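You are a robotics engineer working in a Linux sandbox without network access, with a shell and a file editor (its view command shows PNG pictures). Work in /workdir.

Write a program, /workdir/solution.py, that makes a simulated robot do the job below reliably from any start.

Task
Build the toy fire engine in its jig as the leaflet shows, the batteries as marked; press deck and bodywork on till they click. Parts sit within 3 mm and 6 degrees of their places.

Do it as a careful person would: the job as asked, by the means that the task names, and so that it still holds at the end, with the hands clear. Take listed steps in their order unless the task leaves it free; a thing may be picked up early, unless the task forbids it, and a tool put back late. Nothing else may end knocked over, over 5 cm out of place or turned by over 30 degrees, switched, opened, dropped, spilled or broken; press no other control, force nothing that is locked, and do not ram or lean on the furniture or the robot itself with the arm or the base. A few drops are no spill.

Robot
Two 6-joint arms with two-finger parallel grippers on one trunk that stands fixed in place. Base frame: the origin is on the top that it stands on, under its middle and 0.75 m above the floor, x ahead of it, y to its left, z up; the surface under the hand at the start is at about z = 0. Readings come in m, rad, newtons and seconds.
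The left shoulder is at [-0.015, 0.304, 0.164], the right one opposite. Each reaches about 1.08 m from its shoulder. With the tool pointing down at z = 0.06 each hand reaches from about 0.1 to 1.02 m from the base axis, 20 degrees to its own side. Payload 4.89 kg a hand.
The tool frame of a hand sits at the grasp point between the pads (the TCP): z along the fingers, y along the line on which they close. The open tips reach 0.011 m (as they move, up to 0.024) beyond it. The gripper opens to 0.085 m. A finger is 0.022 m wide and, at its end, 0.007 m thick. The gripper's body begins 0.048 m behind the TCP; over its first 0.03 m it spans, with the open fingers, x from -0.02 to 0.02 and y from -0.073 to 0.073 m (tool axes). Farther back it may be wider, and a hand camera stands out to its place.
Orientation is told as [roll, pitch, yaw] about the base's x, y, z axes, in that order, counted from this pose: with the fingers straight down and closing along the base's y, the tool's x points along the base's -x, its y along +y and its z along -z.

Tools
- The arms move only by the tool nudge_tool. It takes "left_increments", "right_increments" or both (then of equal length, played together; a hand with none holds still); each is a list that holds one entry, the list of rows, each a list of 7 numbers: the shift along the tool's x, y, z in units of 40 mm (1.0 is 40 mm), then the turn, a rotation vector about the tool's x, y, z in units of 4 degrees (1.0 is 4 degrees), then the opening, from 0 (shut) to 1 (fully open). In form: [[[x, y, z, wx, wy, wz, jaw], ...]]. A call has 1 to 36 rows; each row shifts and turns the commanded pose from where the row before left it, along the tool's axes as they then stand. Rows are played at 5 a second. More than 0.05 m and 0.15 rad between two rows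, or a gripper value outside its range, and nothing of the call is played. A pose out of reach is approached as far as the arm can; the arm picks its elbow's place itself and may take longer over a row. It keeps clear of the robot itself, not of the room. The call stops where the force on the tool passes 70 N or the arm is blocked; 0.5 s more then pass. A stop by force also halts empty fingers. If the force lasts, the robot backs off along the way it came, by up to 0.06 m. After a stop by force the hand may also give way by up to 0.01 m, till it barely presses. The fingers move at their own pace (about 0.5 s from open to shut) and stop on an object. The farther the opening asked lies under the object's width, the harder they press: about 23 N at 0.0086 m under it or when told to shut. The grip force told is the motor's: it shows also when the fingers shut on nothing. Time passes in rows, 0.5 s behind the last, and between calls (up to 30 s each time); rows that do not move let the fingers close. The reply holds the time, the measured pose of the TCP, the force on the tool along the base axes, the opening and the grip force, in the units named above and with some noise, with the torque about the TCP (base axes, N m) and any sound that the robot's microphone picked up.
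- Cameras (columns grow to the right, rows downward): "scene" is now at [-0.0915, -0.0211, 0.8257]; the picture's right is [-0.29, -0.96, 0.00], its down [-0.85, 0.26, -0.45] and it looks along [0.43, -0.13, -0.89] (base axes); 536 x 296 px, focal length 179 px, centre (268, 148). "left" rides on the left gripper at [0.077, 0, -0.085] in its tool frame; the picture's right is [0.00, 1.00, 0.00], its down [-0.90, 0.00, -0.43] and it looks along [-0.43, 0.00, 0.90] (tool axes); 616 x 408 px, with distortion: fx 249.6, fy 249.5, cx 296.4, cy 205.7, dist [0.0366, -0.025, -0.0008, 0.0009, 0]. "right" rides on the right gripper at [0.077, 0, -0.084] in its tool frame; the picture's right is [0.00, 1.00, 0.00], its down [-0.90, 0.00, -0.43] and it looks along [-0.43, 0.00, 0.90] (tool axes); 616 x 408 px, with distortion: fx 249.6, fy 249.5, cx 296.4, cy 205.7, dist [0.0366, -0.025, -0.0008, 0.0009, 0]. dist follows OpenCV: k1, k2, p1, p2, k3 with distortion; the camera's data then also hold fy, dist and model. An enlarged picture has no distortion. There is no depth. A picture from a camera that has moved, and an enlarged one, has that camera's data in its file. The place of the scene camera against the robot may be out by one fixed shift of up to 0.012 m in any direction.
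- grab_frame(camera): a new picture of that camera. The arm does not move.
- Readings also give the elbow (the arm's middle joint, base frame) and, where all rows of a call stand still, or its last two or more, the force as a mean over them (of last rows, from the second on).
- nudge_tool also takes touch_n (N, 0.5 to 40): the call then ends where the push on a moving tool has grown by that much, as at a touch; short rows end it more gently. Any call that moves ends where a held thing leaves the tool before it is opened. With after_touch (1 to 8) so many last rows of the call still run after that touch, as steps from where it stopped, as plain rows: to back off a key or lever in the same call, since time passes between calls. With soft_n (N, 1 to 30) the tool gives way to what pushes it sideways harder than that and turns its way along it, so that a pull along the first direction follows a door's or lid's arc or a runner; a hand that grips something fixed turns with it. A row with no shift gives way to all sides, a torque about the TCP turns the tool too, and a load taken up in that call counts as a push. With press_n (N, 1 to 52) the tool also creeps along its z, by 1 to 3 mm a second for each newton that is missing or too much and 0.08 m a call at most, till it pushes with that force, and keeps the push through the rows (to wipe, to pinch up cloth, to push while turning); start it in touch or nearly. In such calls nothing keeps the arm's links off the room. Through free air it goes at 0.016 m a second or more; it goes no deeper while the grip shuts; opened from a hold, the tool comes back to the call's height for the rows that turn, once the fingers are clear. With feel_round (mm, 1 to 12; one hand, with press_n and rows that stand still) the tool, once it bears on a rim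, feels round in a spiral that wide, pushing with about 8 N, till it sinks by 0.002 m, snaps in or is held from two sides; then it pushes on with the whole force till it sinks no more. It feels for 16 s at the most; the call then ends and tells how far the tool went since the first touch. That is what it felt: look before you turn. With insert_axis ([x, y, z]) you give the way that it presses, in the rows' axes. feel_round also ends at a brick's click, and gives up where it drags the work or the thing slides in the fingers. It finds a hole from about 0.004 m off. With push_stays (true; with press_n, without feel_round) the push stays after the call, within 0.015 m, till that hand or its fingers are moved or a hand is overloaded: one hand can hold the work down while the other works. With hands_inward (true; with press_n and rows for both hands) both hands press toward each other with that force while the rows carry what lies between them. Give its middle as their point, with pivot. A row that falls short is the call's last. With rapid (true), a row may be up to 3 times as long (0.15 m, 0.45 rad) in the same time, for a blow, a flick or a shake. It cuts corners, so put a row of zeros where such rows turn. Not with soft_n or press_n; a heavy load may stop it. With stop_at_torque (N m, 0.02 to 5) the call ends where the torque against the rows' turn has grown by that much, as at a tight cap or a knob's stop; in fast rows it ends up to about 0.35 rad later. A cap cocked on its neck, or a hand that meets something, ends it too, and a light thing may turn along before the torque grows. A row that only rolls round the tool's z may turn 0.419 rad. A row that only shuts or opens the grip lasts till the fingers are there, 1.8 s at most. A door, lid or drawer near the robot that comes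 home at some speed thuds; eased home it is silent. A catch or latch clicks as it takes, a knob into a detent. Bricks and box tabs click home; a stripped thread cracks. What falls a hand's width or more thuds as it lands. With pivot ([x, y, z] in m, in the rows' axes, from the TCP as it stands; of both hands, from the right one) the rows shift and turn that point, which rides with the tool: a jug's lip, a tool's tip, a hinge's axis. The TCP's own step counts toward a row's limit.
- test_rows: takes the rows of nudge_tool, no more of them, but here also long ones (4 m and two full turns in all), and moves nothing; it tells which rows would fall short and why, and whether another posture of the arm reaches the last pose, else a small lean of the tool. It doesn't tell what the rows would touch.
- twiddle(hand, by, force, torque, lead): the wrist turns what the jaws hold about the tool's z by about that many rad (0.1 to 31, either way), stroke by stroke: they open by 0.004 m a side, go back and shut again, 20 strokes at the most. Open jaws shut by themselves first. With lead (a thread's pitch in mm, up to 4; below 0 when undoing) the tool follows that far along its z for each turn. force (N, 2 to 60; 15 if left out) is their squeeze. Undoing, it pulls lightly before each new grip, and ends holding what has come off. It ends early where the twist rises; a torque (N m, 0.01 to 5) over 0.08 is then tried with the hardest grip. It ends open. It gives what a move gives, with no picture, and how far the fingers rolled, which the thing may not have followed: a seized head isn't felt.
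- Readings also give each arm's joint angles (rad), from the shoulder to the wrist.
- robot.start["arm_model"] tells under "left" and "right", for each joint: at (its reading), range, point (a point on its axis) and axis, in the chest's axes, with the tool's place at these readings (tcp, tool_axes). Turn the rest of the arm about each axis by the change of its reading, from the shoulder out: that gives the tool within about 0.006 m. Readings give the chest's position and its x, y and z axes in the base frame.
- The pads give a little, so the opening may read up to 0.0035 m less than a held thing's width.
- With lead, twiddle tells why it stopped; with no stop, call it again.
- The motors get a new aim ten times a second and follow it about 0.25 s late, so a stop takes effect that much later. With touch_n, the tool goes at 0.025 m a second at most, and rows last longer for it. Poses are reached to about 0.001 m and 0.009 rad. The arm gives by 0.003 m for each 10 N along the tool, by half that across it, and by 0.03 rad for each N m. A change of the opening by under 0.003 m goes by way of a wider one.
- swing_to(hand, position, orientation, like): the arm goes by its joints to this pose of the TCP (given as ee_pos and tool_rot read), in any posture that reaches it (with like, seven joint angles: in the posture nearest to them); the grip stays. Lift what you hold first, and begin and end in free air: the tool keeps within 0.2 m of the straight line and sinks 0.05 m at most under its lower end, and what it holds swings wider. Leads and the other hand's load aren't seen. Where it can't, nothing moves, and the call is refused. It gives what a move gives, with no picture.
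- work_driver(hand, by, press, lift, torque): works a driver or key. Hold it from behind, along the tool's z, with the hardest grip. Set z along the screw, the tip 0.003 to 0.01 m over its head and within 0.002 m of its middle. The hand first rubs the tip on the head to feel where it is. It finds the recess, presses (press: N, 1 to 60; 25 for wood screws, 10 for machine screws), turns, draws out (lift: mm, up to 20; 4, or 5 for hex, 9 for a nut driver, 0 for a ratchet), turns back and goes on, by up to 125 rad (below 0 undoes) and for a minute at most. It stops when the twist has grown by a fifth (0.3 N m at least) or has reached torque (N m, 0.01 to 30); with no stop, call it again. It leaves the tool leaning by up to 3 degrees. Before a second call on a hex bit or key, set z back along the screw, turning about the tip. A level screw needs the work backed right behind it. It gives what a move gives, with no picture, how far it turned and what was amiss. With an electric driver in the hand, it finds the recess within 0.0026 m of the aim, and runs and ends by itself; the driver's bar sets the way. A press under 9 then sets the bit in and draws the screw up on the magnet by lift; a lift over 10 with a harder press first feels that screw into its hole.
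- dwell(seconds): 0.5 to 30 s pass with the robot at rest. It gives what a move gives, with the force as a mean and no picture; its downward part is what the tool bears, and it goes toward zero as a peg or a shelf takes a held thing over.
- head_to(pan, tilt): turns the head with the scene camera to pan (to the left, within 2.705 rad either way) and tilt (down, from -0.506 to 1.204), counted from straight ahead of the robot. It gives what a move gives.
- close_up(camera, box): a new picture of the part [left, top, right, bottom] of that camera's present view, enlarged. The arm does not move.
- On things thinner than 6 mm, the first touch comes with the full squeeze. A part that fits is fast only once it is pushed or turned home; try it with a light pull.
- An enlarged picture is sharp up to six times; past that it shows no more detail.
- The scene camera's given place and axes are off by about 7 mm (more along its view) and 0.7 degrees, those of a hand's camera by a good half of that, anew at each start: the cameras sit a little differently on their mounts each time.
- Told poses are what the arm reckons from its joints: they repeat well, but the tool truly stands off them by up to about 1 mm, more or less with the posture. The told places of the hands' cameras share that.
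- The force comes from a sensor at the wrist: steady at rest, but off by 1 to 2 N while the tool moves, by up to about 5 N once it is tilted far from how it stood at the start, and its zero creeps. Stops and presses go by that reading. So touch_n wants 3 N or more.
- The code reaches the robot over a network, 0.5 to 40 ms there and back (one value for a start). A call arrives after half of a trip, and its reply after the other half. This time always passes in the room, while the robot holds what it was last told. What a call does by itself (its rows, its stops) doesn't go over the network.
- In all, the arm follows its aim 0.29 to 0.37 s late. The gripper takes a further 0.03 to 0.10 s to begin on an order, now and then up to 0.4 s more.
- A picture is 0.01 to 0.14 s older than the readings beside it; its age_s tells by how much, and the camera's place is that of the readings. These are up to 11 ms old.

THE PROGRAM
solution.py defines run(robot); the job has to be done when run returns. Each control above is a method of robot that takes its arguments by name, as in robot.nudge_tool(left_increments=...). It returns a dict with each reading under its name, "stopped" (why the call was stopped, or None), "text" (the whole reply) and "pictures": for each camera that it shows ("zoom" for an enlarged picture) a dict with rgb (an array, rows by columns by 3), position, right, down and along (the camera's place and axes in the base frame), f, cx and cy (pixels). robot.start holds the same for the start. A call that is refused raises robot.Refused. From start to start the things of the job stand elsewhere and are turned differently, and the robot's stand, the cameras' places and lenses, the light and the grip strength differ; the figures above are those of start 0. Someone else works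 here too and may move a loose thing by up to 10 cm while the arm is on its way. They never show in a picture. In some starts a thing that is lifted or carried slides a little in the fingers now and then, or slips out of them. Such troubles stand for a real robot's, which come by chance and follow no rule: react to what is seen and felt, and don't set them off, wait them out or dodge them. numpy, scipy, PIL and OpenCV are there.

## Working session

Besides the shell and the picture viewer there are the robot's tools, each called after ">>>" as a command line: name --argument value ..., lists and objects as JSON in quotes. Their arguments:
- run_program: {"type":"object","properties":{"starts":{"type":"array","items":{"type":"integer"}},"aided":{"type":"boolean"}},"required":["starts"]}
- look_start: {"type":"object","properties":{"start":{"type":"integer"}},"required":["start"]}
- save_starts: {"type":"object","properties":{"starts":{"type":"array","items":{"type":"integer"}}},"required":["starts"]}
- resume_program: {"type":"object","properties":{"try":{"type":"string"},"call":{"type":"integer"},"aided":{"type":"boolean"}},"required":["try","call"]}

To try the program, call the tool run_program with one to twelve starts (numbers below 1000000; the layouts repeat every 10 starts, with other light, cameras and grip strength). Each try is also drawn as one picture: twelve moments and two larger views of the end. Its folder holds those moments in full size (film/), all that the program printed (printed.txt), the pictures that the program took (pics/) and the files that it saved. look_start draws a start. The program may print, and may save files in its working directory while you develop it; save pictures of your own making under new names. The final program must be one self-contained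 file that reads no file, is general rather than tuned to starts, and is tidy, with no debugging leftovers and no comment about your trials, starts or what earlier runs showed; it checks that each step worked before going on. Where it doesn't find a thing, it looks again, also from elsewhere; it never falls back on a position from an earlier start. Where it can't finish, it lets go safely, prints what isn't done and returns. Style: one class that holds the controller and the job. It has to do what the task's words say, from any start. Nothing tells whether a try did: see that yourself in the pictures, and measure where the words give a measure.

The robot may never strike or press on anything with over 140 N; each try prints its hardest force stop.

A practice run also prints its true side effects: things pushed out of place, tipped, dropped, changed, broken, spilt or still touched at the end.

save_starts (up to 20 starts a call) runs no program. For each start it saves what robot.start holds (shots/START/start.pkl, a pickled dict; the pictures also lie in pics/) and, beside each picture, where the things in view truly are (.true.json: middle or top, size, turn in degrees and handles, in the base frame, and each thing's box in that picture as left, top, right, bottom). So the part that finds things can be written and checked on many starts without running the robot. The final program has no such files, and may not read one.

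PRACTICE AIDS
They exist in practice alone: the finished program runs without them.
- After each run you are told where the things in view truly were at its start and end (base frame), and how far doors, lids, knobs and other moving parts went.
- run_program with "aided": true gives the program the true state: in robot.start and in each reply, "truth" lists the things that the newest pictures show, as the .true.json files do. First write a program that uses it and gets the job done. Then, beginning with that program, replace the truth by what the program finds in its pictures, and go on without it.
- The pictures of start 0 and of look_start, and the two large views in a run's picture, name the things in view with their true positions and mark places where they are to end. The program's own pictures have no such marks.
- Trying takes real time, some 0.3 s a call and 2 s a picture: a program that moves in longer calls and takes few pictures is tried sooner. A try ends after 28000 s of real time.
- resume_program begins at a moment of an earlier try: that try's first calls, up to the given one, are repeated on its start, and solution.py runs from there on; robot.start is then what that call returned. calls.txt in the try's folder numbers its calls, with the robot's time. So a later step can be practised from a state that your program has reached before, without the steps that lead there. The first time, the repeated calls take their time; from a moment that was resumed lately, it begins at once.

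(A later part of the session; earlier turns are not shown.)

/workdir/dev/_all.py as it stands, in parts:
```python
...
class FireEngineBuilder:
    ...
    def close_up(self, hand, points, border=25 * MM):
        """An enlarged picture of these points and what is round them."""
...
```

```bash
cd /workdir && awk '/== gearbox/,0' runs/037_start200/log.txt | cut -c1-220; grep -n "calibrate" runs/037_start200/log.txt; grep TRUE runs/037_start200/log.txt | head -30
```

```text
== gearbox (call 183, t 247, wall 263)
  PICK gearbox left cost 3.7 lean 0 room 6.0 at (90.7,-240.7,-0.0 y-31.0) goal (275.6,-308.6,26.0 y-90.1) tilt 0 w 25.6
184 t257.0 nudge r 36  (-177.0,-655.5,357.1 y-134.5) F [-0.2, 0.0, 0.7] w85.1 g0 
185 t258.0 nudge r 2  (-250.0,-702.6,360.5 y-137.7) F [-0.2, 0.3, 0.8] w85.1 g0 
187 t265.8 nudge l 36  (307.9,-180.7,172.5 y-0.0) F [1.2, 0.0, 1.1] w85.1 g0 
188 close_up left
   fit 188 engine d [0.1, 0.4, 3.4] [-0.5, 0.1, 0.2] q 0.55
190 t269.0 nudge l 7  (291.1,-324.9,184.0 y-0.9) F [1.0, 0.0, 0.5] w85.1 g0 
191 close_up left
   fit 191 engine d [1.0, -0.2, 4.3] [-0.3, -0.2, 0.0] q 0.54
193 t271.3 nudge l 6  (285.8,-208.3,157.6 y-1.9) F [0.8, -0.1, 0.5] w85.1 g0 
194 close_up left
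   fit 194 engine d [0.5, -1.3, 4.3] [-0.7, 0.1, 0.0] q 0.54
196 t275.9 nudge l 18  (279.6,-247.3,169.9 y83.0) F [0.4, 0.0, -0.4] w85.1 g0 
197 close_up left
   fit 197 engine d [0.7, -1.0, 3.9] [-0.5, -0.2, 0.2] q 0.49
199 t282.3 nudge l 27  (262.3,-256.9,191.7 y-82.3) F [-0.1, 0.3, 0.0] w85.1 g0 
200 close_up left
   fit 200 engine d [-0.1, -0.4, 3.8] [-0.4, -0.0, 0.1] q 0.50
  calibrate left True [2.2, -1.5, 3.6] [-0.11, 0.02, -0.32] (275.3,-279.9,0.0 y-90.0)
202 t285.7 nudge l 12  (69.4,-228.0,93.8 y-31.0) F [0.2, -0.3, 0.1] w41.6 g0 
203 close_up left
   rec 203 gearbox (90.7,-240.7,-0.0 y-31.0) -> (91.1,-241.1,-0.2 y-31.0) q 0.66
   TRUE loose gearbox [-1.0, -0.5, 0.5] yaw 0.0 tilt 0
205 t286.8 nudge l 2  (69.7,-228.2,53.7 y-31.0) F [0.1, -0.1, 0.3] w41.6 g0 
206 t288.5 nudge l 2 {'touch_n': 4} (69.7,-228.8,32.0 y-31.0) F [0.3, 0.1, 0.5] w41.6 g0 
207 t289.5 nudge l 1  (69.7,-228.8,31.9 y-31.0) F [0.5, 0.0, 0.4] w28.8 g0 
208 t290.5 nudge l 1  (69.7,-228.8,32.0 y-31.0) F [0.1, 0.3, 0.8] w26.0 g38 
210 t294.7 nudge l 18  (275.3,-283.5,95.3 y-89.8) F [0.1, 0.1, -0.3] w26.0 g38 
211 close_up left
   fit 211 gearbox d [1.1, -0.0, -0.0] [0.0, 0.9, -0.0] q 0.51
   fit 211 gearbox d [0.4, 0.0, -3.0] [0.0, -3.1, -0.0] q 0.47
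   fit 211 gearbox d [-0.0, 0.0, -1.5] [-0.0, -0.4, -0.0] q 0.56
   fit 211 gearbox d [0.4, -0.4, 2.3] [0.0, 2.6, 0.2] q 0.51
   fit 211 engine d [0.1, -0.1, -0.3] [-0.0, -0.0, -0.0] q 0.40
slid gearbox 211 [0.2, -0.0, -0.1] [0.0, 0.2, -0.0]
   TRUE held gearbox [-0.2, -0.5, 0.2] yaw -0.2 tilt 0
212 t297.1 nudge l 2 {'touch_n': 6} (275.4,-283.3,66.5 y-90.3) F [0.2, 0.0, -0.1] w26.0 g38 
213 t298.1 nudge l 2 {'touch_n': 5} (275.4,-283.5,64.5 y-90.3) F [0.1, -0.7, 0.5] w26.0 g38 
214 t299.8 nudge l 6 {'touch_n': 5} (275.9,-283.4,58.1 y-90.3) F [0.1, -0.3, 0.7] w26.0 g38 stopped in row 6 (left hand): TOUCH
  SET gearbox True [0.2, 0.2, -0.1] calls 4
215 t300.7 nudge l 1  (275.9,-283.4,58.1 y-90.3) F [0.1, -0.2, 0.1] w30.8 g0 
216 t301.9 nudge l 3  (275.6,-283.4,99.3 y-90.3) F [0.4, -0.1, -0.3] w30.8 g0 
217 t309.8 nudge l 36  (-71.0,656.1,336.0 y117.2) F [0.4, -0.2, -0.2] w30.8 g0 
218 t311.3 nudge l 5  (-250.5,703.4,358.0 y137.6) F [0.3, -0.2, -0.2] w30.8 g0 
220 t317.8 nudge r 25  (278.2,-305.5,131.6 y-137.5) F [-0.2, 0.2, 1.0] w85.1 g0 
221 close_up right
223 t325.6 nudge r 36  (277.9,-312.5,131.1 y136.5) F [-0.5, 0.3, 0.8] w85.1 g0 
224 t326.6 nudge r 2  (277.9,-312.5,131.1 y136.3) F [-0.7, 0.5, 0.8] w85.1 g0 
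225 close_up right
   fit 221 engine d [-0.1, -0.0, 0.1] [-0.0, -0.0, -0.0] q 0.58
   fit 225 engine d [0.0, 0.3, 0.1] [-0.0, -0.0, 0.0] q 0.58
   fit 221 225 gearbox d [-0.3, 0.3, 1.7] [1.5, -0.3, -0.1] q 0.61
   TRUE seated gearbox [-0.4, -1.0, 0.3] yaw 0.2 tilt 0
== deck (call 225, t 327, wall 336)
  PICK deck right cost 0.8 lean 0 room 6.0 at (192.0,-702.0,0.0 y-60.0) goal (275.7,-279.6,31.0 y-90.1) tilt 0 w 56
227 t334.5 nudge r 31  (194.1,-705.9,89.3 y-59.9) F [-0.8, 0.0, 1.4] w72.5 g0 
228 close_up right
   rec 228 deck (192.0,-702.0,0.0 y-60.0) -> (192.0,-702.6,0.1 y-59.7) q 0.60
   TRUE loose deck [0.1, 0.5, 0.4] yaw -0.3 tilt 0
230 t335.7 nudge r 2  (193.7,-706.8,60.7 y-59.8) F [-1.1, 0.4, 1.2] w72.5 g0 
231 t338.0 nudge r 3 {'touch_n': 4} (194.0,-706.9,23.1 y-59.9) F [-0.4, -0.1, 1.2] w72.5 g0 
232 t339.0 nudge r 1  (194.0,-706.9,23.1 y-59.9) F [-0.7, 0.1, 0.8] w59.1 g0 
233 t339.9 nudge r 1  (194.1,-706.9,23.2 y-59.9) F [-0.8, -0.3, 0.9] w55.9 g38 
235 t346.5 nudge r 29  (274.5,-283.8,128.4 y-90.2) F [-0.3, 0.2, 0.2] w55.9 g38 
236 close_up right
   fit 236 deck d [-0.3, -0.4, -0.0] [0.0, 0.2, 0.0] q 0.53
   fit 236 deck d [-0.3, -0.3, 0.5] [0.0, -0.3, 0.1] q 0.48
   fit 236 deck d [-0.0, -0.3, 0.0] [0.0, 0.2, 0.1] q 0.54
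   fit 236 deck d [-0.2, -0.3, -0.4] [0.0, 0.6, 0.1] q 0.51
   fit 236 engine d [0.0, -0.0, 0.0] [0.0, 0.0, 0.0] q 0.00
   TRUE held deck [1.0, -0.5, 0.2] yaw 0.2 tilt 0
237 t349.9 nudge r 3 {'touch_n': 6} (274.8,-284.2,77.4 y-90.2) F [-0.5, 0.2, 0.9] w55.9 g38 
238 t352.2 nudge r 9 {'touch_n': 5} (275.1,-283.8,59.8 y-90.2) F [-0.6, 0.3, 0.2] w55.9 g39 
239 t354.9 nudge r 20 {'touch_n': 3} (275.4,-283.8,55.3 y-90.2) F [-0.6, -0.1, 1.4] w55.9 g38 stopped in row 11 (right hand): TOUCH
240 t356.7 nudge r 12 {'touch_n': 5} (275.2,-284.4,54.3 y-90.2) F [0.0, -0.1, 0.3] w55.9 g39 heard: snap | stopped in row 6 (right hand): TOUCH
  SET deck True [-0.5, -0.1, 0.2] calls 5
241 t358.1 nudge r 1  (275.2,-284.4,54.2 y-90.2) F [-0.5, 0.1, 1.0] w61.2 g0 
242 t359.2 nudge r 3  (274.8,-284.4,110.5 y-90.2) F [-0.6, 0.4, 0.6] w61.6 g0 
244 t360.6 nudge r 4  (275.8,-262.0,181.3 y-90.2) F [-0.8, -0.1, 0.7] w85.1 g0 
245 close_up right
247 t362.7 nudge r 7  (326.3,-315.2,168.6 y-89.9) F [-1.4, -0.3, 1.4] w85.1 g0 
248 close_up right
   fit 245 engine d [0.3, -0.7, 0.1] [0.0, 0.0, 0.2] q 0.57
   fit 248 engine d [0.1, -0.6, 0.2] [0.0, 0.0, 0.0] q 0.52
   fit 245 248 deck d [-0.0, 0.0, 0.2] [-0.1, 0.1, -0.1] q 0.60
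   TRUE seated deck [0.5, -0.7, 0.5] yaw 0.2 tilt 0
== left reel (call 248, t 363, wall 380)
250 t367.5 nudge r 16  (456.1,-563.2,359.5 y-20.1) F [-0.6, 0.5, 0.7] w85.1 g0 
calls 250 t 367.5 wall 384
26:  calibrate right True [-0.3, 3.8, -5.5] [0.02, -0.36, -0.09] (275.3,-279.9,0.0 y-90.0)
271:  calibrate left True [2.2, -1.5, 3.6] [-0.11, 0.02, -0.32] (275.3,-279.9,0.0 y-90.0)
   TRUE loose deck [0.2, 0.6, 0.6] yaw -0.1 tilt 0
   TRUE loose chassis [-0.7, 0.5, 0.3] yaw -0.5 tilt 0
   TRUE held chassis [-0.9, -0.6, 0.2] yaw 0.1 tilt 0
   TRUE seated chassis [0.4, -0.7, 0.1] yaw 0.1 tilt 0
   TRUE loose axle [0.1, 0.1, -0.1] yaw 0.2 tilt 0
   TRUE held axle [-0.3, -0.3, -0.7] yaw 0.2 tilt 0
   TRUE seated axle [-0.2, -0.4, 0.1] yaw 0.1 tilt 15
   TRUE loose axle [-0.4, 0.0, -0.1] yaw -0.2 tilt 0
   TRUE held axle [0.1, 0.5, 0.0] yaw 0.2 tilt 0
   TRUE seated axle [0.3, 0.2, 0.1] yaw 0.1 tilt 15
   TRUE loose axle [0.3, 0.2, 0.1] yaw 0.1 tilt 0
   TRUE held axle [0.1, -0.8, -0.8] yaw -0.3 tilt 0
   TRUE seated axle [-0.2, 0.0, 0.1] yaw 0.1 tilt 15
   TRUE loose battery [-0.2, 0.1, 0.0] yaw -0.3 tilt 9
   TRUE held battery [-0.4, -0.4, 0.0] yaw 0.1 tilt 10
   TRUE seated battery [0.1, -0.5, 0.0] yaw -0.1 tilt 9
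   TRUE loose battery [-0.2, -0.4, 0.1] yaw -0.4 tilt 9
   TRUE held battery [-0.1, 0.5, 0.3] yaw -0.6 tilt 8
   TRUE seated battery [0.4, 0.4, 0.0] yaw 0.3 tilt 9
   TRUE loose gearbox [-1.0, -0.5, 0.5] yaw 0.0 tilt 0
   TRUE held gearbox [-0.2, -0.5, 0.2] yaw -0.2 tilt 0
   TRUE seated gearbox [-0.4, -1.0, 0.3] yaw 0.2 tilt 0
   TRUE loose deck [0.1, 0.5, 0.4] yaw -0.3 tilt 0
   TRUE held deck [1.0, -0.5, 0.2] yaw 0.2 tilt 0
   TRUE seated deck [0.5, -0.7, 0.5] yaw 0.2 tilt 0
```

```bash
cd /workdir && cat > solution.py <<'E'
import numpy as np
def show(r):
    print({k:np.round(r[k],4).tolist() for k in ('right_ee_pos','right_tool_rot','right_force','right_moment','right_grip_width')})
    for t in r.get('truth') or []:
        if any(n in t['name'] for n in ('deck','chassis','axle','battery','gearbox','jig')): print('  ',t['name'],t['centre'],t['yaw'],t['tilt'])
def run(robot):
    print(robot.start['text'][:900]); show(robot.start)
    show(robot.grab_frame(camera='right'))
    show(robot.grab_frame(camera='scene'))
    o=robot.start['right_grip_width']/.085
    show(robot.nudge_tool(right_increments=[[[0,0,0,0,0,0,.85]]*3]))
    show(robot.nudge_tool(right_increments=[[[0,0,-1,0,0,0,.85]]*3+[[0,1,0,2,0,0,.85]]*3]))
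    show(robot.grab_frame(camera='right'))
    robot.close_up(camera='right',box=[150,50,450,250])
E
```

```text
(no output)
```

>>> resume_program --try "036_start200" --call 241 --aided true

```text
start 200: the program crashed; ended at 357 s after 1 calls; force stops 0; side effects: fe deck is still touched; picture: runs/038_start200/film.png
truly, at the start (base frame, m): chassis middle [0.155, 0.008, 0.015], turned 69.0 degrees; wheel axle middle [0.243, 0.228, 0.022], turned -3.0 degrees; wheel axle middle [0.35, 0.201, 0.022], turned -94.0 degrees; wheel axle middle [0.387, -0.299, 0.022], turned 50.0 degrees; drive gearbox middle [0.09, -0.241, 0.011], turned -31.0 degrees; penlight battery middle [0.448, -0.112, 0.012], turned 1.0 degrees; penlight battery middle [0.449, -0.159, 0.012], turned 1.0 degrees; bench seat middle [0.425, -0.447, 0.017], turned 2.0 degrees; hose reel middle [0.467, -0.288, 0.01], turned -73.0 degrees; hose reel middle [0.283, -0.052, 0.01], turned 94.0 degrees; deck middle [0.154, -0.565, 0.018], turned -4.0 degrees; cab middle [0.395, -0.755, 0.029], turned 7.0 degrees; light bar middle [0.515, -0.542, 0.008], turned -149.0 degrees; tank body middle [0.366, -0.592, 0.029], turned 88.0 degrees; turntable middle [0.456, -0.381, 0.012], turned -90.0 degrees; ladder middle [0.45, -0.59, 0.006], turned -98.0 degrees
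truly, at the end (base frame, m): chassis middle [0.275, -0.28, 0.037], turned -90.0 degrees; wheel axle middle [0.275, -0.38, 0.034], turned -90.0 degrees; wheel axle middle [0.276, -0.237, 0.034], turned -90.0 degrees; wheel axle middle [0.275, -0.166, 0.034], turned 91.0 degrees; penlight battery middle [0.29, -0.202, 0.033], turned -90.0 degrees; penlight battery middle [0.262, -0.202, 0.033], turned 90.0 degrees; bench seat middle [0.425, -0.447, 0.017], turned 2.0 degrees; hose reel middle [0.467, -0.288, 0.01], turned -73.0 degrees; hose reel middle [0.283, -0.052, 0.01], turned 94.0 degrees; deck middle [0.275, -0.223, 0.06], turned -90.0 degrees; cab middle [0.395, -0.755, 0.029], turned 7.0 degrees; light bar middle [0.515, -0.542, 0.008], turned -149.0 degrees; tank body middle [0.366, -0.592, 0.029], turned 88.0 degrees; turntable middle [0.456, -0.381, 0.012], turned -90.0 degrees; ladder middle [0.45, -0.59, 0.006], turned -98.0 degrees; battery rest middle [0.448, -0.136, 0.004], turned -89.0 degrees
t: 357.1
left_ee_pos: [-0.2451, 0.7046, 0.3632]
left_tool_rot: [-0.002, -0.003, 2.398]
left_force: [0.0, -0.4, 0.1]
left_moment: [0.05, -0.01, -0.01]
left_grip_width: 0.0308
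left_grasp_force: 0.1
left_joint angles: [-2.719, -0.23, 0.0, 1.733, 1.506, 1.569, -0.321]
left_elbow: [0.1508, 0.3871, 0.578]
right_ee_pos: [0.2754, -0.2845, 0.0675]
right_tool_rot: [0.004, -0.011, -1.565]
right_force: [-0.3, 0.3, 0.5]
right_moment: [-0.09, -0.05, 0.0]
right_grip_width: 0.0559
right_grasp_force: 38.3
right_joint angles: [0.019, -0.492, 0.0, 2.688, 2.199, 1.581, 1.585]
right_elbow: [-0.141, -0.4172, 0.5391]
right joints allow a turn about the tool's z of: [1.396, -4.538]
chest position: [0.0, 0.0001, 0.1641]
chest axes: [[1.0, 0.0, 0.0], [0.0, 1.0, 0.0], [0.0, 0.0, 1.0]]
head pan, tilt: [-0.333, 1.073]
stopped in row 11 (right hand): the force on the tool changed by as much as was asked; the commande
{'right_ee_pos': [0.2754, -0.2845, 0.0675], 'right_tool_rot': [0.004, -0.011, -1.565], 'right_force': [-0.3, 0.3, 0.5], 'right_moment': [-0.09, -0.05, 0.0], 'right_grip_width': 0.0559}
   chassis [0.275, -0.28, 0.037] -90.0 0
   wheel axle [0.275, -0.38, 0.034] -90.0 15
   wheel axle [0.276, -0.237, 0.034] -90.0 15
   wheel axle [0.275, -0.166, 0.034] 91.0 15
   drive gearbox [0.275, -0.309, 0.037] -90.0 0
   penlight battery [0.29, -0.202, 0.033] -90.0 9
   penlight battery [0.262, -0.202, 0.033] 90.0 13
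   deck [0.275, -0.223, 0.06] -90.0 2
Traceback (most recent call last):
  File "solution.py", line 8, in run
    show(robot.grab_frame(camera='right'))
    ~~~~^^^^^^^^^^^^^^^^^^^^^^^^^^^^^^^^^^
  File "solution.py", line 3, in show
    print({k:np.round(r[k],4).tolist() for k in ('right_ee_pos','right_tool_rot','right_force','right_moment','right_grip_width')})
                      ~^^^
KeyError: 'right_ee_pos'
```

```bash
cd /workdir && cat src/d_find.py; sed -n 1,75p runs/037_start200/log.txt | cut -c1-200
```

```text
# ---------------------------------------------------------------- finding things on the mat

# Tones against the mat's own: lit, in shade and in glare.
PALETTE = dict(
    mat=[(.15, 0, 0), (-.4, .01, 0), (-.8, .03, .01)],
    dark=[(-1.6, .22, .06), (-1.3, .34, .08), (-.8, .34, .08), (-.35, .34, .09)],
    pale=[(.2, .3, .09), (.65, .33, .07)],
    cream=[(.55, .37, -.06), (.1, .38, -.1)],
    brown=[(-.25, .7, -.15), (-.8, .7, -.12)],
    red=[(-.4, 1.9, .04), (.15, 1.1, .05), (-1, 1.5, .05)],
    orange=[(.1, 1.15, -.4), (-.35, 1.05, -.35), (.35, .85, -.2), (.5, .68, -.1)],
    yellow=[(.2, .55, -.52), (-.3, .5, -.5), (.5, .45, -.3)],
    green=[(-.45, -.9, -.1), (-.2, -.45, -.05), (-.9, -.5, -.05)],
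    blue=[(-.4, -.45, .6), (0, -.15, .45), (-.9, -.1, .5), (.2, .05, .3)])

# For each kind, large ones first: the hues that it shows, the colour of its shape that shows them, and into how
# many headings a full turn is split when telling its front from its back.
LOOKS = dict(jig=('cream pale', CREAM, 2), tank=('red', RED, 2), deck=('pale', GREY, 2),
             chassis=('dark pale', DARK, 2), ladder=('pale', WHITE, 2), cab=('red', RED, 8),
             gearbox=('dark', GLOSS, 2), axle=('dark', BLACK, 1), battery=('green', GREEN, 2),
             turntable=('yellow', YELLOW, 12), reel=('orange', ORANGE, 1), lightbar=('blue', BLUE, 3),
             seat=('dark', CLOTH, 10))

# The colours that may show as one hue.
TWINS = dict(dark=(DARK, BLACK, GLOSS, CLOTH), pale=(GREY, WHITE, STEEL, HOSE, CREAM, DARK, GLOSS))
REST = 5 * MM       # how high the batteries lie on their rests

CELL, BENCH_CORNER, BENCH_CELLS = 3 * MM, np.array([-.12, -1.35]), (290, 900)
BENCH = BENCH_CORNER + CELL * np.moveaxis(np.indices(BENCH_CELLS), 0, -1)


def silhouette(view, scene, colours=None):
    """1 where a scene of (shape, pose) shows in the picture, or shows these colours, and a little round it."""
    mask = np.zeros(view.size[::-1], np.uint8)
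    solids = [(moved(place, np.concatenate([solid.corners, solid.edges.mean(1)])), solid.colour)
              for body, place in scene for solid in body.solids]
    for points, colour in sorted(solids, key=lambda solid: solid[0][:, 2].max()):
        points = points[moved(inv(view.camera), points)[:, 2] > .02]
        if len(points) > 2:
            cv2.fillConvexPoly(mask, cv2.convexHull(np.round(project(view, points)).astype(np.int32)),
                               int(colours is None or colour in colours))
    return cv2.dilate(mask, np.ones((5, 5)))


def hue_shares(view):
    """For each hue of the palette, a picture of how far each pixel has it; all zero where no mat is in sight."""
    t = view.tone
    greenish = t[(t[..., 1] < -.2) & (t[..., 1] > -.6) & (t[..., 2] < 0)]
    if len(greenish) < .03 * t[..., 0].size:
        return {hue: np.zeros_like(t[..., 0]) for hue in PALETTE}
    t = t - np.median(greenish, 0)
    miss = {hue: np.min([(((t - shade) * (.35, 1, 1.6)).astype(np.float32) ** 2).sum(-1) for shade in shades], 0)
            for hue, shades in PALETTE.items()}
    least = np.min(list(miss.values()), 0)
    near = {hue: np.exp((least - value) / .015) for hue, value in miss.items()}
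    seen = (1 - silhouette(view, view.hidden_by)) / sum(near.values())
    return {hue: share * seen for hue, share in near.items()}


def sorted_by_hues(view):
    view.shares = hue_shares(view)
    return view


def masked(view, scene):
    """The view without the hues of a scene of (shape, pose)."""
    rest = 1 - silhouette(view, scene)
    return Record(**dict(vars(view), shares={hue: share * rest for hue, share in view.shares.items()}))


def from_above(view, picture, height=0.):
    """A picture laid onto the bench's grid, true to scale for what lies at this height."""
    cells = np.array([(0, CELL, BENCH_CORNER[0]), (CELL, 0, BENCH_CORNER[1]), (0, 0, height), (0, 0, 1)])
    lens = np.array([(view.f, 0, view.centre[0]), (0, view.f, view.centre[1]), (0, 0, 1)])
    return cv2.warpPerspective(picture.astype(np.float32), lens @ inv(view.camera)[:3] @ cells, BENCH_CELLS[::-1],
                               flags=cv2.INTER_LINEAR | cv2.WARP_INVERSE_MAP)


def footprint(scene):
    """The cells of the bench that a scene of (shape, pose) covers."""
    mask = np.zeros(BENCH_CELLS, np.uint8)
    for body, place in scene:
        for solid in body.solids:
            cells = (moved(place, solid.corners)[:, :2] - BENCH_CORNER)[:, ::-1] / CELL
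            cv2.fillConvexPoly(mask, cv2.convexHull(np.round(cells).astype(np.int32)), 1)
    return mask > 0


def stencil(kind, place):
    """The kind's coloured outline from above, and a rim round it, on the bench's grid."""
    corners = [moved(place, solid.corners)[:, 1::-1] for solid in SHAPES[kind].solids
               if solid.colour == LOOKS[kind][1]]
    half = int(np.abs(np.concatenate(corners)).max() / CELL) + 6
    fine = np.zeros((4 * (2 * half + 1),) * 2, np.uint8)
    for points in corners:
        cv2.fillConvexPoly(fine, cv2.convexHull(np.round(4 * (points / CELL + half) + 1.5).astype(np.int32)), 1)
    rim = cv2.dilate(fine, cv2.getStructuringElement(cv2.MORPH_ELLIPSE, (25, 25))) - fine
    masks = [cv2.resize(m.astype(np.float32), (2 * half + 1,) * 2, interpolation=cv2.INTER_AREA) for m in (fine, rim)]
    return [mask / mask.sum() for mask in masks]


def candidates(view, kind, known, zone, most=4):
    """(score, pose) within the zone where the hues suggest such a thing as it was laid out, the known ones aside."""
    body, hues, lie = SHAPES[kind], LOOKS[kind][0].split(), flat(z=REST * (kind == 'battery'))
    height = min(.7 * moved(lie, body.corners)[:, 2].max(), 7 * MM if kind == 'jig' else 1)
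    new = 1 - silhouette(view, known)
    own = from_above(view, new * sum(view.shares[hue] for hue in hues), height)
    foreign = from_above(view, new * sum(share for hue, share in view.shares.items()
                                         if hue not in ('mat', 'cream', *hues)), height)
    left, top, width, depth = cv2.boundingRect(((own > .5) & zone).astype(np.uint8))
    if not width:
        return []
    crop = np.s_[max(top - 9, 0):top + depth + 9, max(left - 9, 0):left + width + 9]
    length = (body.high - body.low).max()
    count = int(np.clip(length / (7 * MM), 8, 36))
    yaws = np.arange(count * (2 if kind == 'battery' else 1)) * PI / count
    scores = []
    for yaw in yaws:
        inside, rim = stencil(kind, flat(yaw=yaw) @ lie)
        scores.append(cv2.filter2D(own[crop], -1, inside, borderType=cv2.BORDER_CONSTANT)
                      - cv2.filter2D(.8 * own[crop] + .4 * foreign[crop], -1, rim, borderType=cv2.BORDER_CONSTANT))
    best, heading, points, found = np.max(scores, 0) * zone[crop], yaws[np.argmax(scores, 0)], BENCH[crop], []
    while len(found) < most and best.max() > .2:
        at = np.unravel_index(best.argmax(), best.shape)
        found.append((float(best[at]), flat(*points[at], 0, heading[at]) @ lie))
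        best[norm(points - points[at], axis=-1) < .45 * length] = 0
    return found


def ranked(found, views, body, others):
    """Several (pose, quality) of a thing, first the one that accounts for the most edges in the pictures; in
    doubt, an upright one."""
    def evidence(place, quality):
        amount = sum(visible_edges(view, body, place, others).weight.sum() for view in views)
        return quality + max(quality - .3, 0) * amount * (1.2 if place[2, 2] > .8 else 1)

    return sorted(found, key=lambda entry: -evidence(*entry))


def rungs_off(kind, place):
    """The poses that look nearly the same as this one."""
    return [place @ flat(x * MM) for x in (-26, -13, 13, 26) if kind == 'ladder']


def recognise(view, kind, place, others=(), shift=12 * MM, all_ways=True):
    """The pose near place at which a thing at rest fits the picture best, and how well (0 to 1)."""
    body, ways = SHAPES[kind], LOOKS[kind][2]
    turn = 0 if kind == 'reel' else min(PI / ways if ways > 2 else 1, .012 / (body.high - body.low).max() + .03)
    sway = .05 if kind == 'axle' else 0

    def refined(start, shift):
        upright = inv(start) @ flat(*start[:3, 3], yaw_of(start))
        start = search(view, body, start, (shift, shift, 0, 0, 0, turn * bool(shift)), others, upright)
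        return fit([view], body, start, (5 * MM, 5 * MM, (2 if sway else .4) * MM, sway, 0, turn), others, upright)

    found = [refined(flat(*place[:3, 3], 2 * PI * way / ways) @ shifted(place, -place[:3, 3]), shift)
             for way in range(ways if all_ways else 1)]
    found += [refined(start, 0) for near, _ in found for start in rungs_off(kind, near)]
    return ranked(found, [view], body, others)[0]


def relief(scene):
    """For each cell of the bench, how high a scene of (shape, pose) stands there."""
    heights = np.zeros(BENCH_CELLS, np.float32)
    solids = [moved(place, solid.corners) for body, place in scene for solid in body.solids]
    for points in sorted(solids, key=lambda points: points[:, 2].max()):
        cells = (points[:, :2] - BENCH_CORNER)[:, ::-1] / CELL
        cv2.fillConvexPoly(heights, cv2.convexHull(np.round(cells).astype(np.int32)), points[:, 2].max())
    return cv2.erode(heights, np.ones((3, 3)))


def sampled(picture, at):
    return cv2.remap(picture, at.astype(np.float32), None, cv2.INTER_LINEAR)


def at_cells(grid, points):
    return sampled(grid, (points[..., :2] - BENCH_CORNER)[..., ::-1] / CELL)


def locate(views, kind, known, zone, swarm=500):
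    """Poses, one at most for each way up, at which a part that has fallen onto the bench or onto the known things
    would account for the hues that these do not. The thin rims of a reel on its side blur into its hose."""
    if not (views and zone.any()):
        return []
    body, (hues, colour, _) = SHAPES[kind], LOOKS[kind]
    hues = dict(orange=1, brown=1, cream=.5, pale=.5) if kind == 'reel' else dict.fromkeys(hues.split(), 1)
    seen = [sum(view.shares.values()).astype(np.float32) for view in views]
    votes = [sum(weight * view.shares[hue] * (2 - silhouette(view, known, TWINS.get(hue, (colour,))))
                 for hue, weight in hues.items()).astype(np.float32) - whole for view, whole in zip(views, seen)]
    rng, heights, middle = np.random.default_rng(0), relief(known), middle_of(body, flat())
    coloured = along_edges(np.concatenate([s.edges for s in body.solids if s.colour == colour]), 2 * MM)
    points = np.concatenate([rng.choice(coloured, 120), rng.choice(body.outline, 60)]) - middle

    def rest(points, xy):
        """The points let down onto the relief, and how high their origin then lies."""
        points = points + np.pad(xy, ((0, 0), (0, 1)))[:, None]
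        z = (at_cells(heights, points) - points[..., 2]).max(1)
        return points + z[:, None, None] * (0, 0, 1), z

    def agreement(points):
        at = [project(view, points) for view in views]
        return sum(map(sampled, votes, at)) / np.maximum(sum(map(sampled, seen, at)), 2)

    above = np.dstack([BENCH, heights + (body.high - body.low).min() / 2])
    odds = np.clip(cv2.blur(agreement(above), (3, 3)), 0, 1)[zone] ** 6 + 1e-12
    size, inside, found = norm(body.high - body.low), zone.astype(np.float32), []
    for way in WAYS_UP:
        xy = rng.choice(BENCH[zone], swarm, p=odds / odds.sum())
        turns = Rotation.from_euler('z', rng.uniform(0, 2 * PI, (swarm, 1))) * Rotation.from_matrix(way[:3, :3])
        for noise in np.geomspace(1, .08, 14):
            placed, z = rest(points @ turns.as_matrix().transpose(0, 2, 1), xy)
            score = agreement(placed[:, :120]).mean(1) - z + 2 * (at_cells(inside, xy[:, None])[:, 0] - 1)
            best = np.argsort(-score)[:swarm // 10]
            result = score[best[0]], pose((*xy[best[0]], z[best[0]]), turns[best[0]].as_rotvec()) @ pose(-middle)
            steps = rng.normal(size=(swarm, 5)) * noise * rng.random((swarm, 1))
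            steps[:len(best)] = 0
            xy = xy[np.tile(best, 10)] + steps[:, :2] * size / 6
            turns = Rotation.from_rotvec(steps[:, 2:] * (.25, .25, .4)) * turns[np.tile(best, 10)]
        found.append(result)
    return [place for score, place in found if score > .1]


def settle(views, kind, place, others, pixels):
    """The pose near place at which a part fits the pictures best, free to lie at any tilt; and how well."""
    body = SHAPES[kind]
    turn = min(.015 / norm(body.high - body.low), .3)
    return fit(views, body, place, (6 * MM, 6 * MM, 6 * MM, .15, turn, turn), others, pose(middle_of(body, flat())),
               pixels)


def best_fit(views, kind, guesses, others):
    """The best fit to the pictures, and its quality, among these poses and the same ones turned round or over."""
    body, ways = SHAPES[kind], LOOKS[kind][2]
    bulk, spins = flat(z=body.solids[0].corners[:, 2].mean()), 12 if kind == 'turntable' else 4

    def best_of(starts, *pixels):
        return ranked([settle(views, kind, start, others, pixels) for start in starts], views, body, others)

    found = best_of([pose(middle) @ flat(yaw=2 * PI * way / ways) @ pose(-middle) @ place for place in guesses
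                     for middle in [middle_of(body, place)] for way in range(ways)], 3, 1.5)
    found = best_of([place for place, _ in found[:4]], 1, .5)
    found = best_of([found[0][0] @ bulk @ way @ flat(yaw=2 * PI * spin / spins) @ inv(bulk) for way in WAYS_UP
                     for spin in range(spins)], 1.5, .7)
    return best_of([start for place, _ in found[:4] for start in (place, *rungs_off(kind, place))], 1, .5, .25)[0]


def smoothed(cells, how, size):
    return cv2.morphologyEx(cells.astype(np.uint8), how, np.ones((size, size))) > 0


def mat_in(views):
    """The cells of the bench that these pictures show to be mat, be it bare or with something on it."""
    bare = sum(from_above(view, view.shares['mat']) > .5 for view in views) + np.zeros(BENCH_CELLS)
    return smoothed(smoothed(bare > 0, cv2.MORPH_OPEN, 5), cv2.MORPH_CLOSE, 61)


def fixtures(views, known, zone):
    """What stands on the bench besides the known things, as one shape; and the cells that are free of it."""
    bare, vacant, brown, cream, filled = np.zeros((5, *BENCH_CELLS), bool)
    for view in views:
        mine = silhouette(view, known)
        bare |= from_above(view, view.shares['mat']) > .5
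        vacant |= from_above(view, np.maximum(view.shares['mat'], mine)) > .5
        brown |= from_above(view, view.shares['brown']) > .5
        cream |= from_above(view, view.shares['cream'] * (1 - silhouette(view, known, (CREAM, YELLOW, HOSE)))) > .5
        filled |= from_above(view, sum(view.shares.values()) * (1 - mine)) > .5
    rests = smoothed(smoothed(cream & ~bare, cv2.MORPH_CLOSE, 9), cv2.MORPH_OPEN, 7)
    vacant &= ~rests
    solids, x, y = [], BENCH[:, 0, 0] / MM, BENCH[0, :, 1] / MM
    behind = np.zeros(BENCH_CELLS, bool)
    for column in range(0, BENCH_CELLS[1], 6):
        strip = np.s_[column:column + 6]
        blocked = np.convolve(vacant[:, strip].mean(1) < .7, np.ones(15))[14:] > 14
        row = np.argmax((blocked & (x > 500)) | (x > 690))
        behind[row - 2:, strip] = True
        lean = 0 if brown[row:row + 8, strip].mean() > .3 else 60
        solids.append(block(x[row], 800, y[column], y[column] + 18, 0, 270 if lean else 160, (lean, 0, 0, 0),
                            269 if lean else 0))
    things = smoothed((filled | rests) & ~vacant & ~behind & zone, cv2.MORPH_OPEN, 4)
    count, labels = cv2.connectedComponents(things.astype(np.uint8))
    for label in range(1, count):
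        outline = cv2.convexHull(np.float32(BENCH[labels == label] / MM))[:, 0]
        top = 7.8 if rests[labels == label].mean() > .4 else 45
        solids.append(np.array([(*corner, z) for corner in outline for z in (0, top)], float))
    return shape((GREY, solids)), smoothed(vacant, cv2.MORPH_CLOSE, 4)
1 t5.7 nudge l 21  (213.0,810.5,359.2 y68.7) F [0.0, -0.1, 0.0] w85.1 g0 
3 t7.8 nudge r 8  (362.2,-300.4,360.3 y-0.2) F [0.3, -0.7, 0.7] w85.1 g0 
4 grab_frame right
  identify jig ['(271.4,-276.1,-0.1 y-90.1)']
5 t11.6 nudge l 11  (-250.0,702.4,359.3 y137.6) F [0.0, 0.1, 0.2] w85.1 g0 
7 t14.0 nudge r 9  (304.2,-176.0,169.9 y-0.0) F [0.0, -0.1, 0.9] w85.1 g0 
8 close_up right
   fit 8 engine d [7.3, 0.0, -6.2] [0.0, 0.4, -0.0] q 0.62
   fit 8 engine d [-7.3, -0.0, -6.3] [0.1, -0.5, -0.0] q 0.56
10 t16.3 nudge r 8  (303.9,-375.8,170.0 y0.0) F [0.2, -0.1, 1.3] w85.1 g0 
11 close_up right
   fit 11 engine d [-4.0, 0.4, -4.8] [0.1, 0.3, 0.0] q 0.65
   fit 11 engine d [4.1, -0.4, -4.7] [-0.1, -0.3, 0.0] q 0.56
13 t18.4 nudge r 7  (240.5,-320.0,165.1 y2.9) F [-0.3, -0.4, 0.4] w85.1 g0 
14 close_up right
   fit 14 engine d [2.2, 2.0, -5.9] [-0.3, 0.4, -0.3] q 0.53
   fit 14 engine d [-2.0, -1.9, -5.8] [0.4, -0.3, -0.4] q 0.48
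16 t22.6 nudge r 17  (276.1,-243.5,170.5 y83.2) F [0.2, 0.3, 0.2] w85.1 g0 
17 close_up right
   fit 17 engine d [3.6, 0.7, -5.5] [-0.2, 0.0, -0.1] q 0.65
   fit 17 engine d [-3.5, -0.7, -5.6] [0.2, -0.0, -0.1] q 0.59
19 t28.7 nudge r 27  (314.4,-282.0,187.5 y-83.9) F [-0.8, -0.5, 0.9] w85.1 g0 
20 close_up right
   fit 20 engine d [4.3, -0.5, -6.2] [0.9, 0.0, 0.1] q 0.66
   fit 20 engine d [-4.2, 0.5, -6.2] [-0.9, 0.0, 0.1] q 0.61
  calibrate right True [-0.3, 3.8, -5.5] [0.02, -0.36, -0.09] (275.3,-279.9,0.0 y-90.0)
22 t32.6 nudge r 16  (413.2,-760.1,360.3 y-0.0) F [0.0, -0.3, 0.7] w85.1 g0 
23 grab_frame right
25 t35.1 nudge r 8  (412.5,-519.8,360.2 y-0.1) F [0.0, -0.6, 1.0] w85.1 g0 
26 grab_frame right
28 t37.5 nudge r 8  (412.7,-279.5,360.0 y0.2) F [-0.1, -0.4, 1.0] w85.1 g0 
29 grab_frame right
31 t39.9 nudge r 8  (412.3,-39.4,359.4 y0.1) F [-0.4, -0.8, 1.2] w85.1 g0 
32 grab_frame right
34 t42.0 nudge r 6  (363.8,105.0,348.0 y1.1) F [-0.4, -0.6, 0.8] w85.1 g0 
35 grab_frame right
  identify tank ['(366.1,-590.9,-0.0 y88.2)']
  identify deck ['(150.9,-565.3,0.0 y-3.9)']
  identify chassis ['(155.1,8.8,-0.0 y69.5)']
  identify ladder ['(450.0,-589.5,0.0 y-98.5)']
  identify cab ['(395.3,-753.9,0.0 y6.1)']
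  identify gearbox ['(90.7,-240.7,-0.0 y-31.0)']
  identify axle ['(349.6,202.1,0.1 y86.6)', '(242.8,228.8,0.0 y-3.1)', '(387.2,-299.2,-0.0 y49.9)']
  identify battery ['(447.5,-111.5,5.0 y1.0)', '(448.4,-158.2,5.0 y1.7)']
  identify turntable ['(456.1,-380.7,0.0 y-135.6)']
  identify reel ['(283.4,-51.4,0.0 y0.0)', '(466.1,-286.6,-0.0 y0.0)']
  identify lightbar ['(515.4,-542.2,-0.0 y31.4)']
  identify seat ['(425.0,-445.4,0.0 y2.0)']
== prepare (call 35, t 42, wall 60)
  PICK deck right cost 3.2 lean 20 room 6.0 at (150.9,-565.3,0.0 y-3.9) goal (192.0,-702.0,0.0 y-60.0) tilt 0 w 56
37 t66.4 nudge r 26  (183.5,-567.7,92.6 y-4.0) F [0.1, 0.1, 1.4] w72.0 g0 
38 close_up right
   rec 38 deck (150.9,-565.3,0.0 y-3.9) -> (150.8,-565.4,-0.1 y-3.9) q 0.59
   TRUE loose deck [0.2, 0.6, 0.6] yaw -0.1 tilt 0
40 t67.6 nudge r 2  (184.0,-567.4,63.3 y-4.0) F [0.4, -0.6, 1.5] w72.0 g0 
41 t69.9 nudge r 3 {'touch_n': 4} (184.1,-567.8,25.7 y-4.0) F [0.1, -0.4, 1.1] w72.0 g0 
42 t70.9 nudge r 1  (184.0,-567.7,25.7 y-4.0) F [0.1, -0.4, 1.3] w59.1 g0 
43 t71.9 nudge r 1  (184.1,-567.8,25.8 y-4.0) F [0.0, 0.0, 2.0] w55.9 g39 
45 t78.9 nudge r 31  (208.2,-730.9,79.4 y-59.8) F [-0.7, -0.4, 0.4] w55.9 g39 
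46 t85.2 nudge r 30 {'touch_n': 4} (208.8,-731.2,25.8 y-59.8) F [-0.5, -0.6, 1.0] w55.9 g39 stopped in row 29 (right hand): TOUCH
47 t86.1 nudge r 1  (208.8,-731.2,25.8 y-59.8) F [-0.9, -0.5, 1.2] w61.6 g0 
48 t87.5 nudge r 4  (208.4,-730.7,93.2 y-59.8) F [-0.5, -0.1, 0.6] w61.6 g0 
== chassis (call 48, t 88, wall 99)
  PICK chassis right cost 0.9 lean 0 room 6.0 at (155.1,8.8,-0.0 y69.5) goal (275.3,-279.9,22.0 y-90.0) tilt 0 w 56
50 t95.1 nudge r 30  (159.8,16.3,91.5 y69.2) F [0.0, 0.1, 0.7] w72.5 g0 
51 close_up right
   rec 51 chassis (155.1,8.8,-0.0 y69.5) -> (155.7,8.5,-0.2 y69.5) q 0.53
   rec 51 reel (283.4,-51.4,0.0 y0.0) -> (283.1,-51.9,0.0 y-0.0) q 0.58
   TRUE loose chassis [-0.7, 0.5, 0.3] yaw -0.5 tilt 0
53 t96.6 nudge r 2  (158.8,15.8,55.2 y69.7) F [0.2, 0.2, 1.1] w72.5 g0 
54 t98.8 nudge r 3 {'touch_n': 4} (158.7,15.9,21.6 y69.7) F [-0.2, 0.3, 0.9] w72.5 g0 
55 t99.7 nudge r 1  (158.7,15.9,21.5 y69.7) F [-0.1, 0.1, 0.7] w59.6 g0 
56 t100.7 nudge r 1  (158.6,15.9,21.7 y69.7) F [-0.2, 0.2, 1.3] w55.9 g37 
58 t107.8 nudge r 32  (275.6,-287.9,103.8 y-90.1) F [-0.4, -0.1, 0.2] w55.9 g37 
59 close_up right
```

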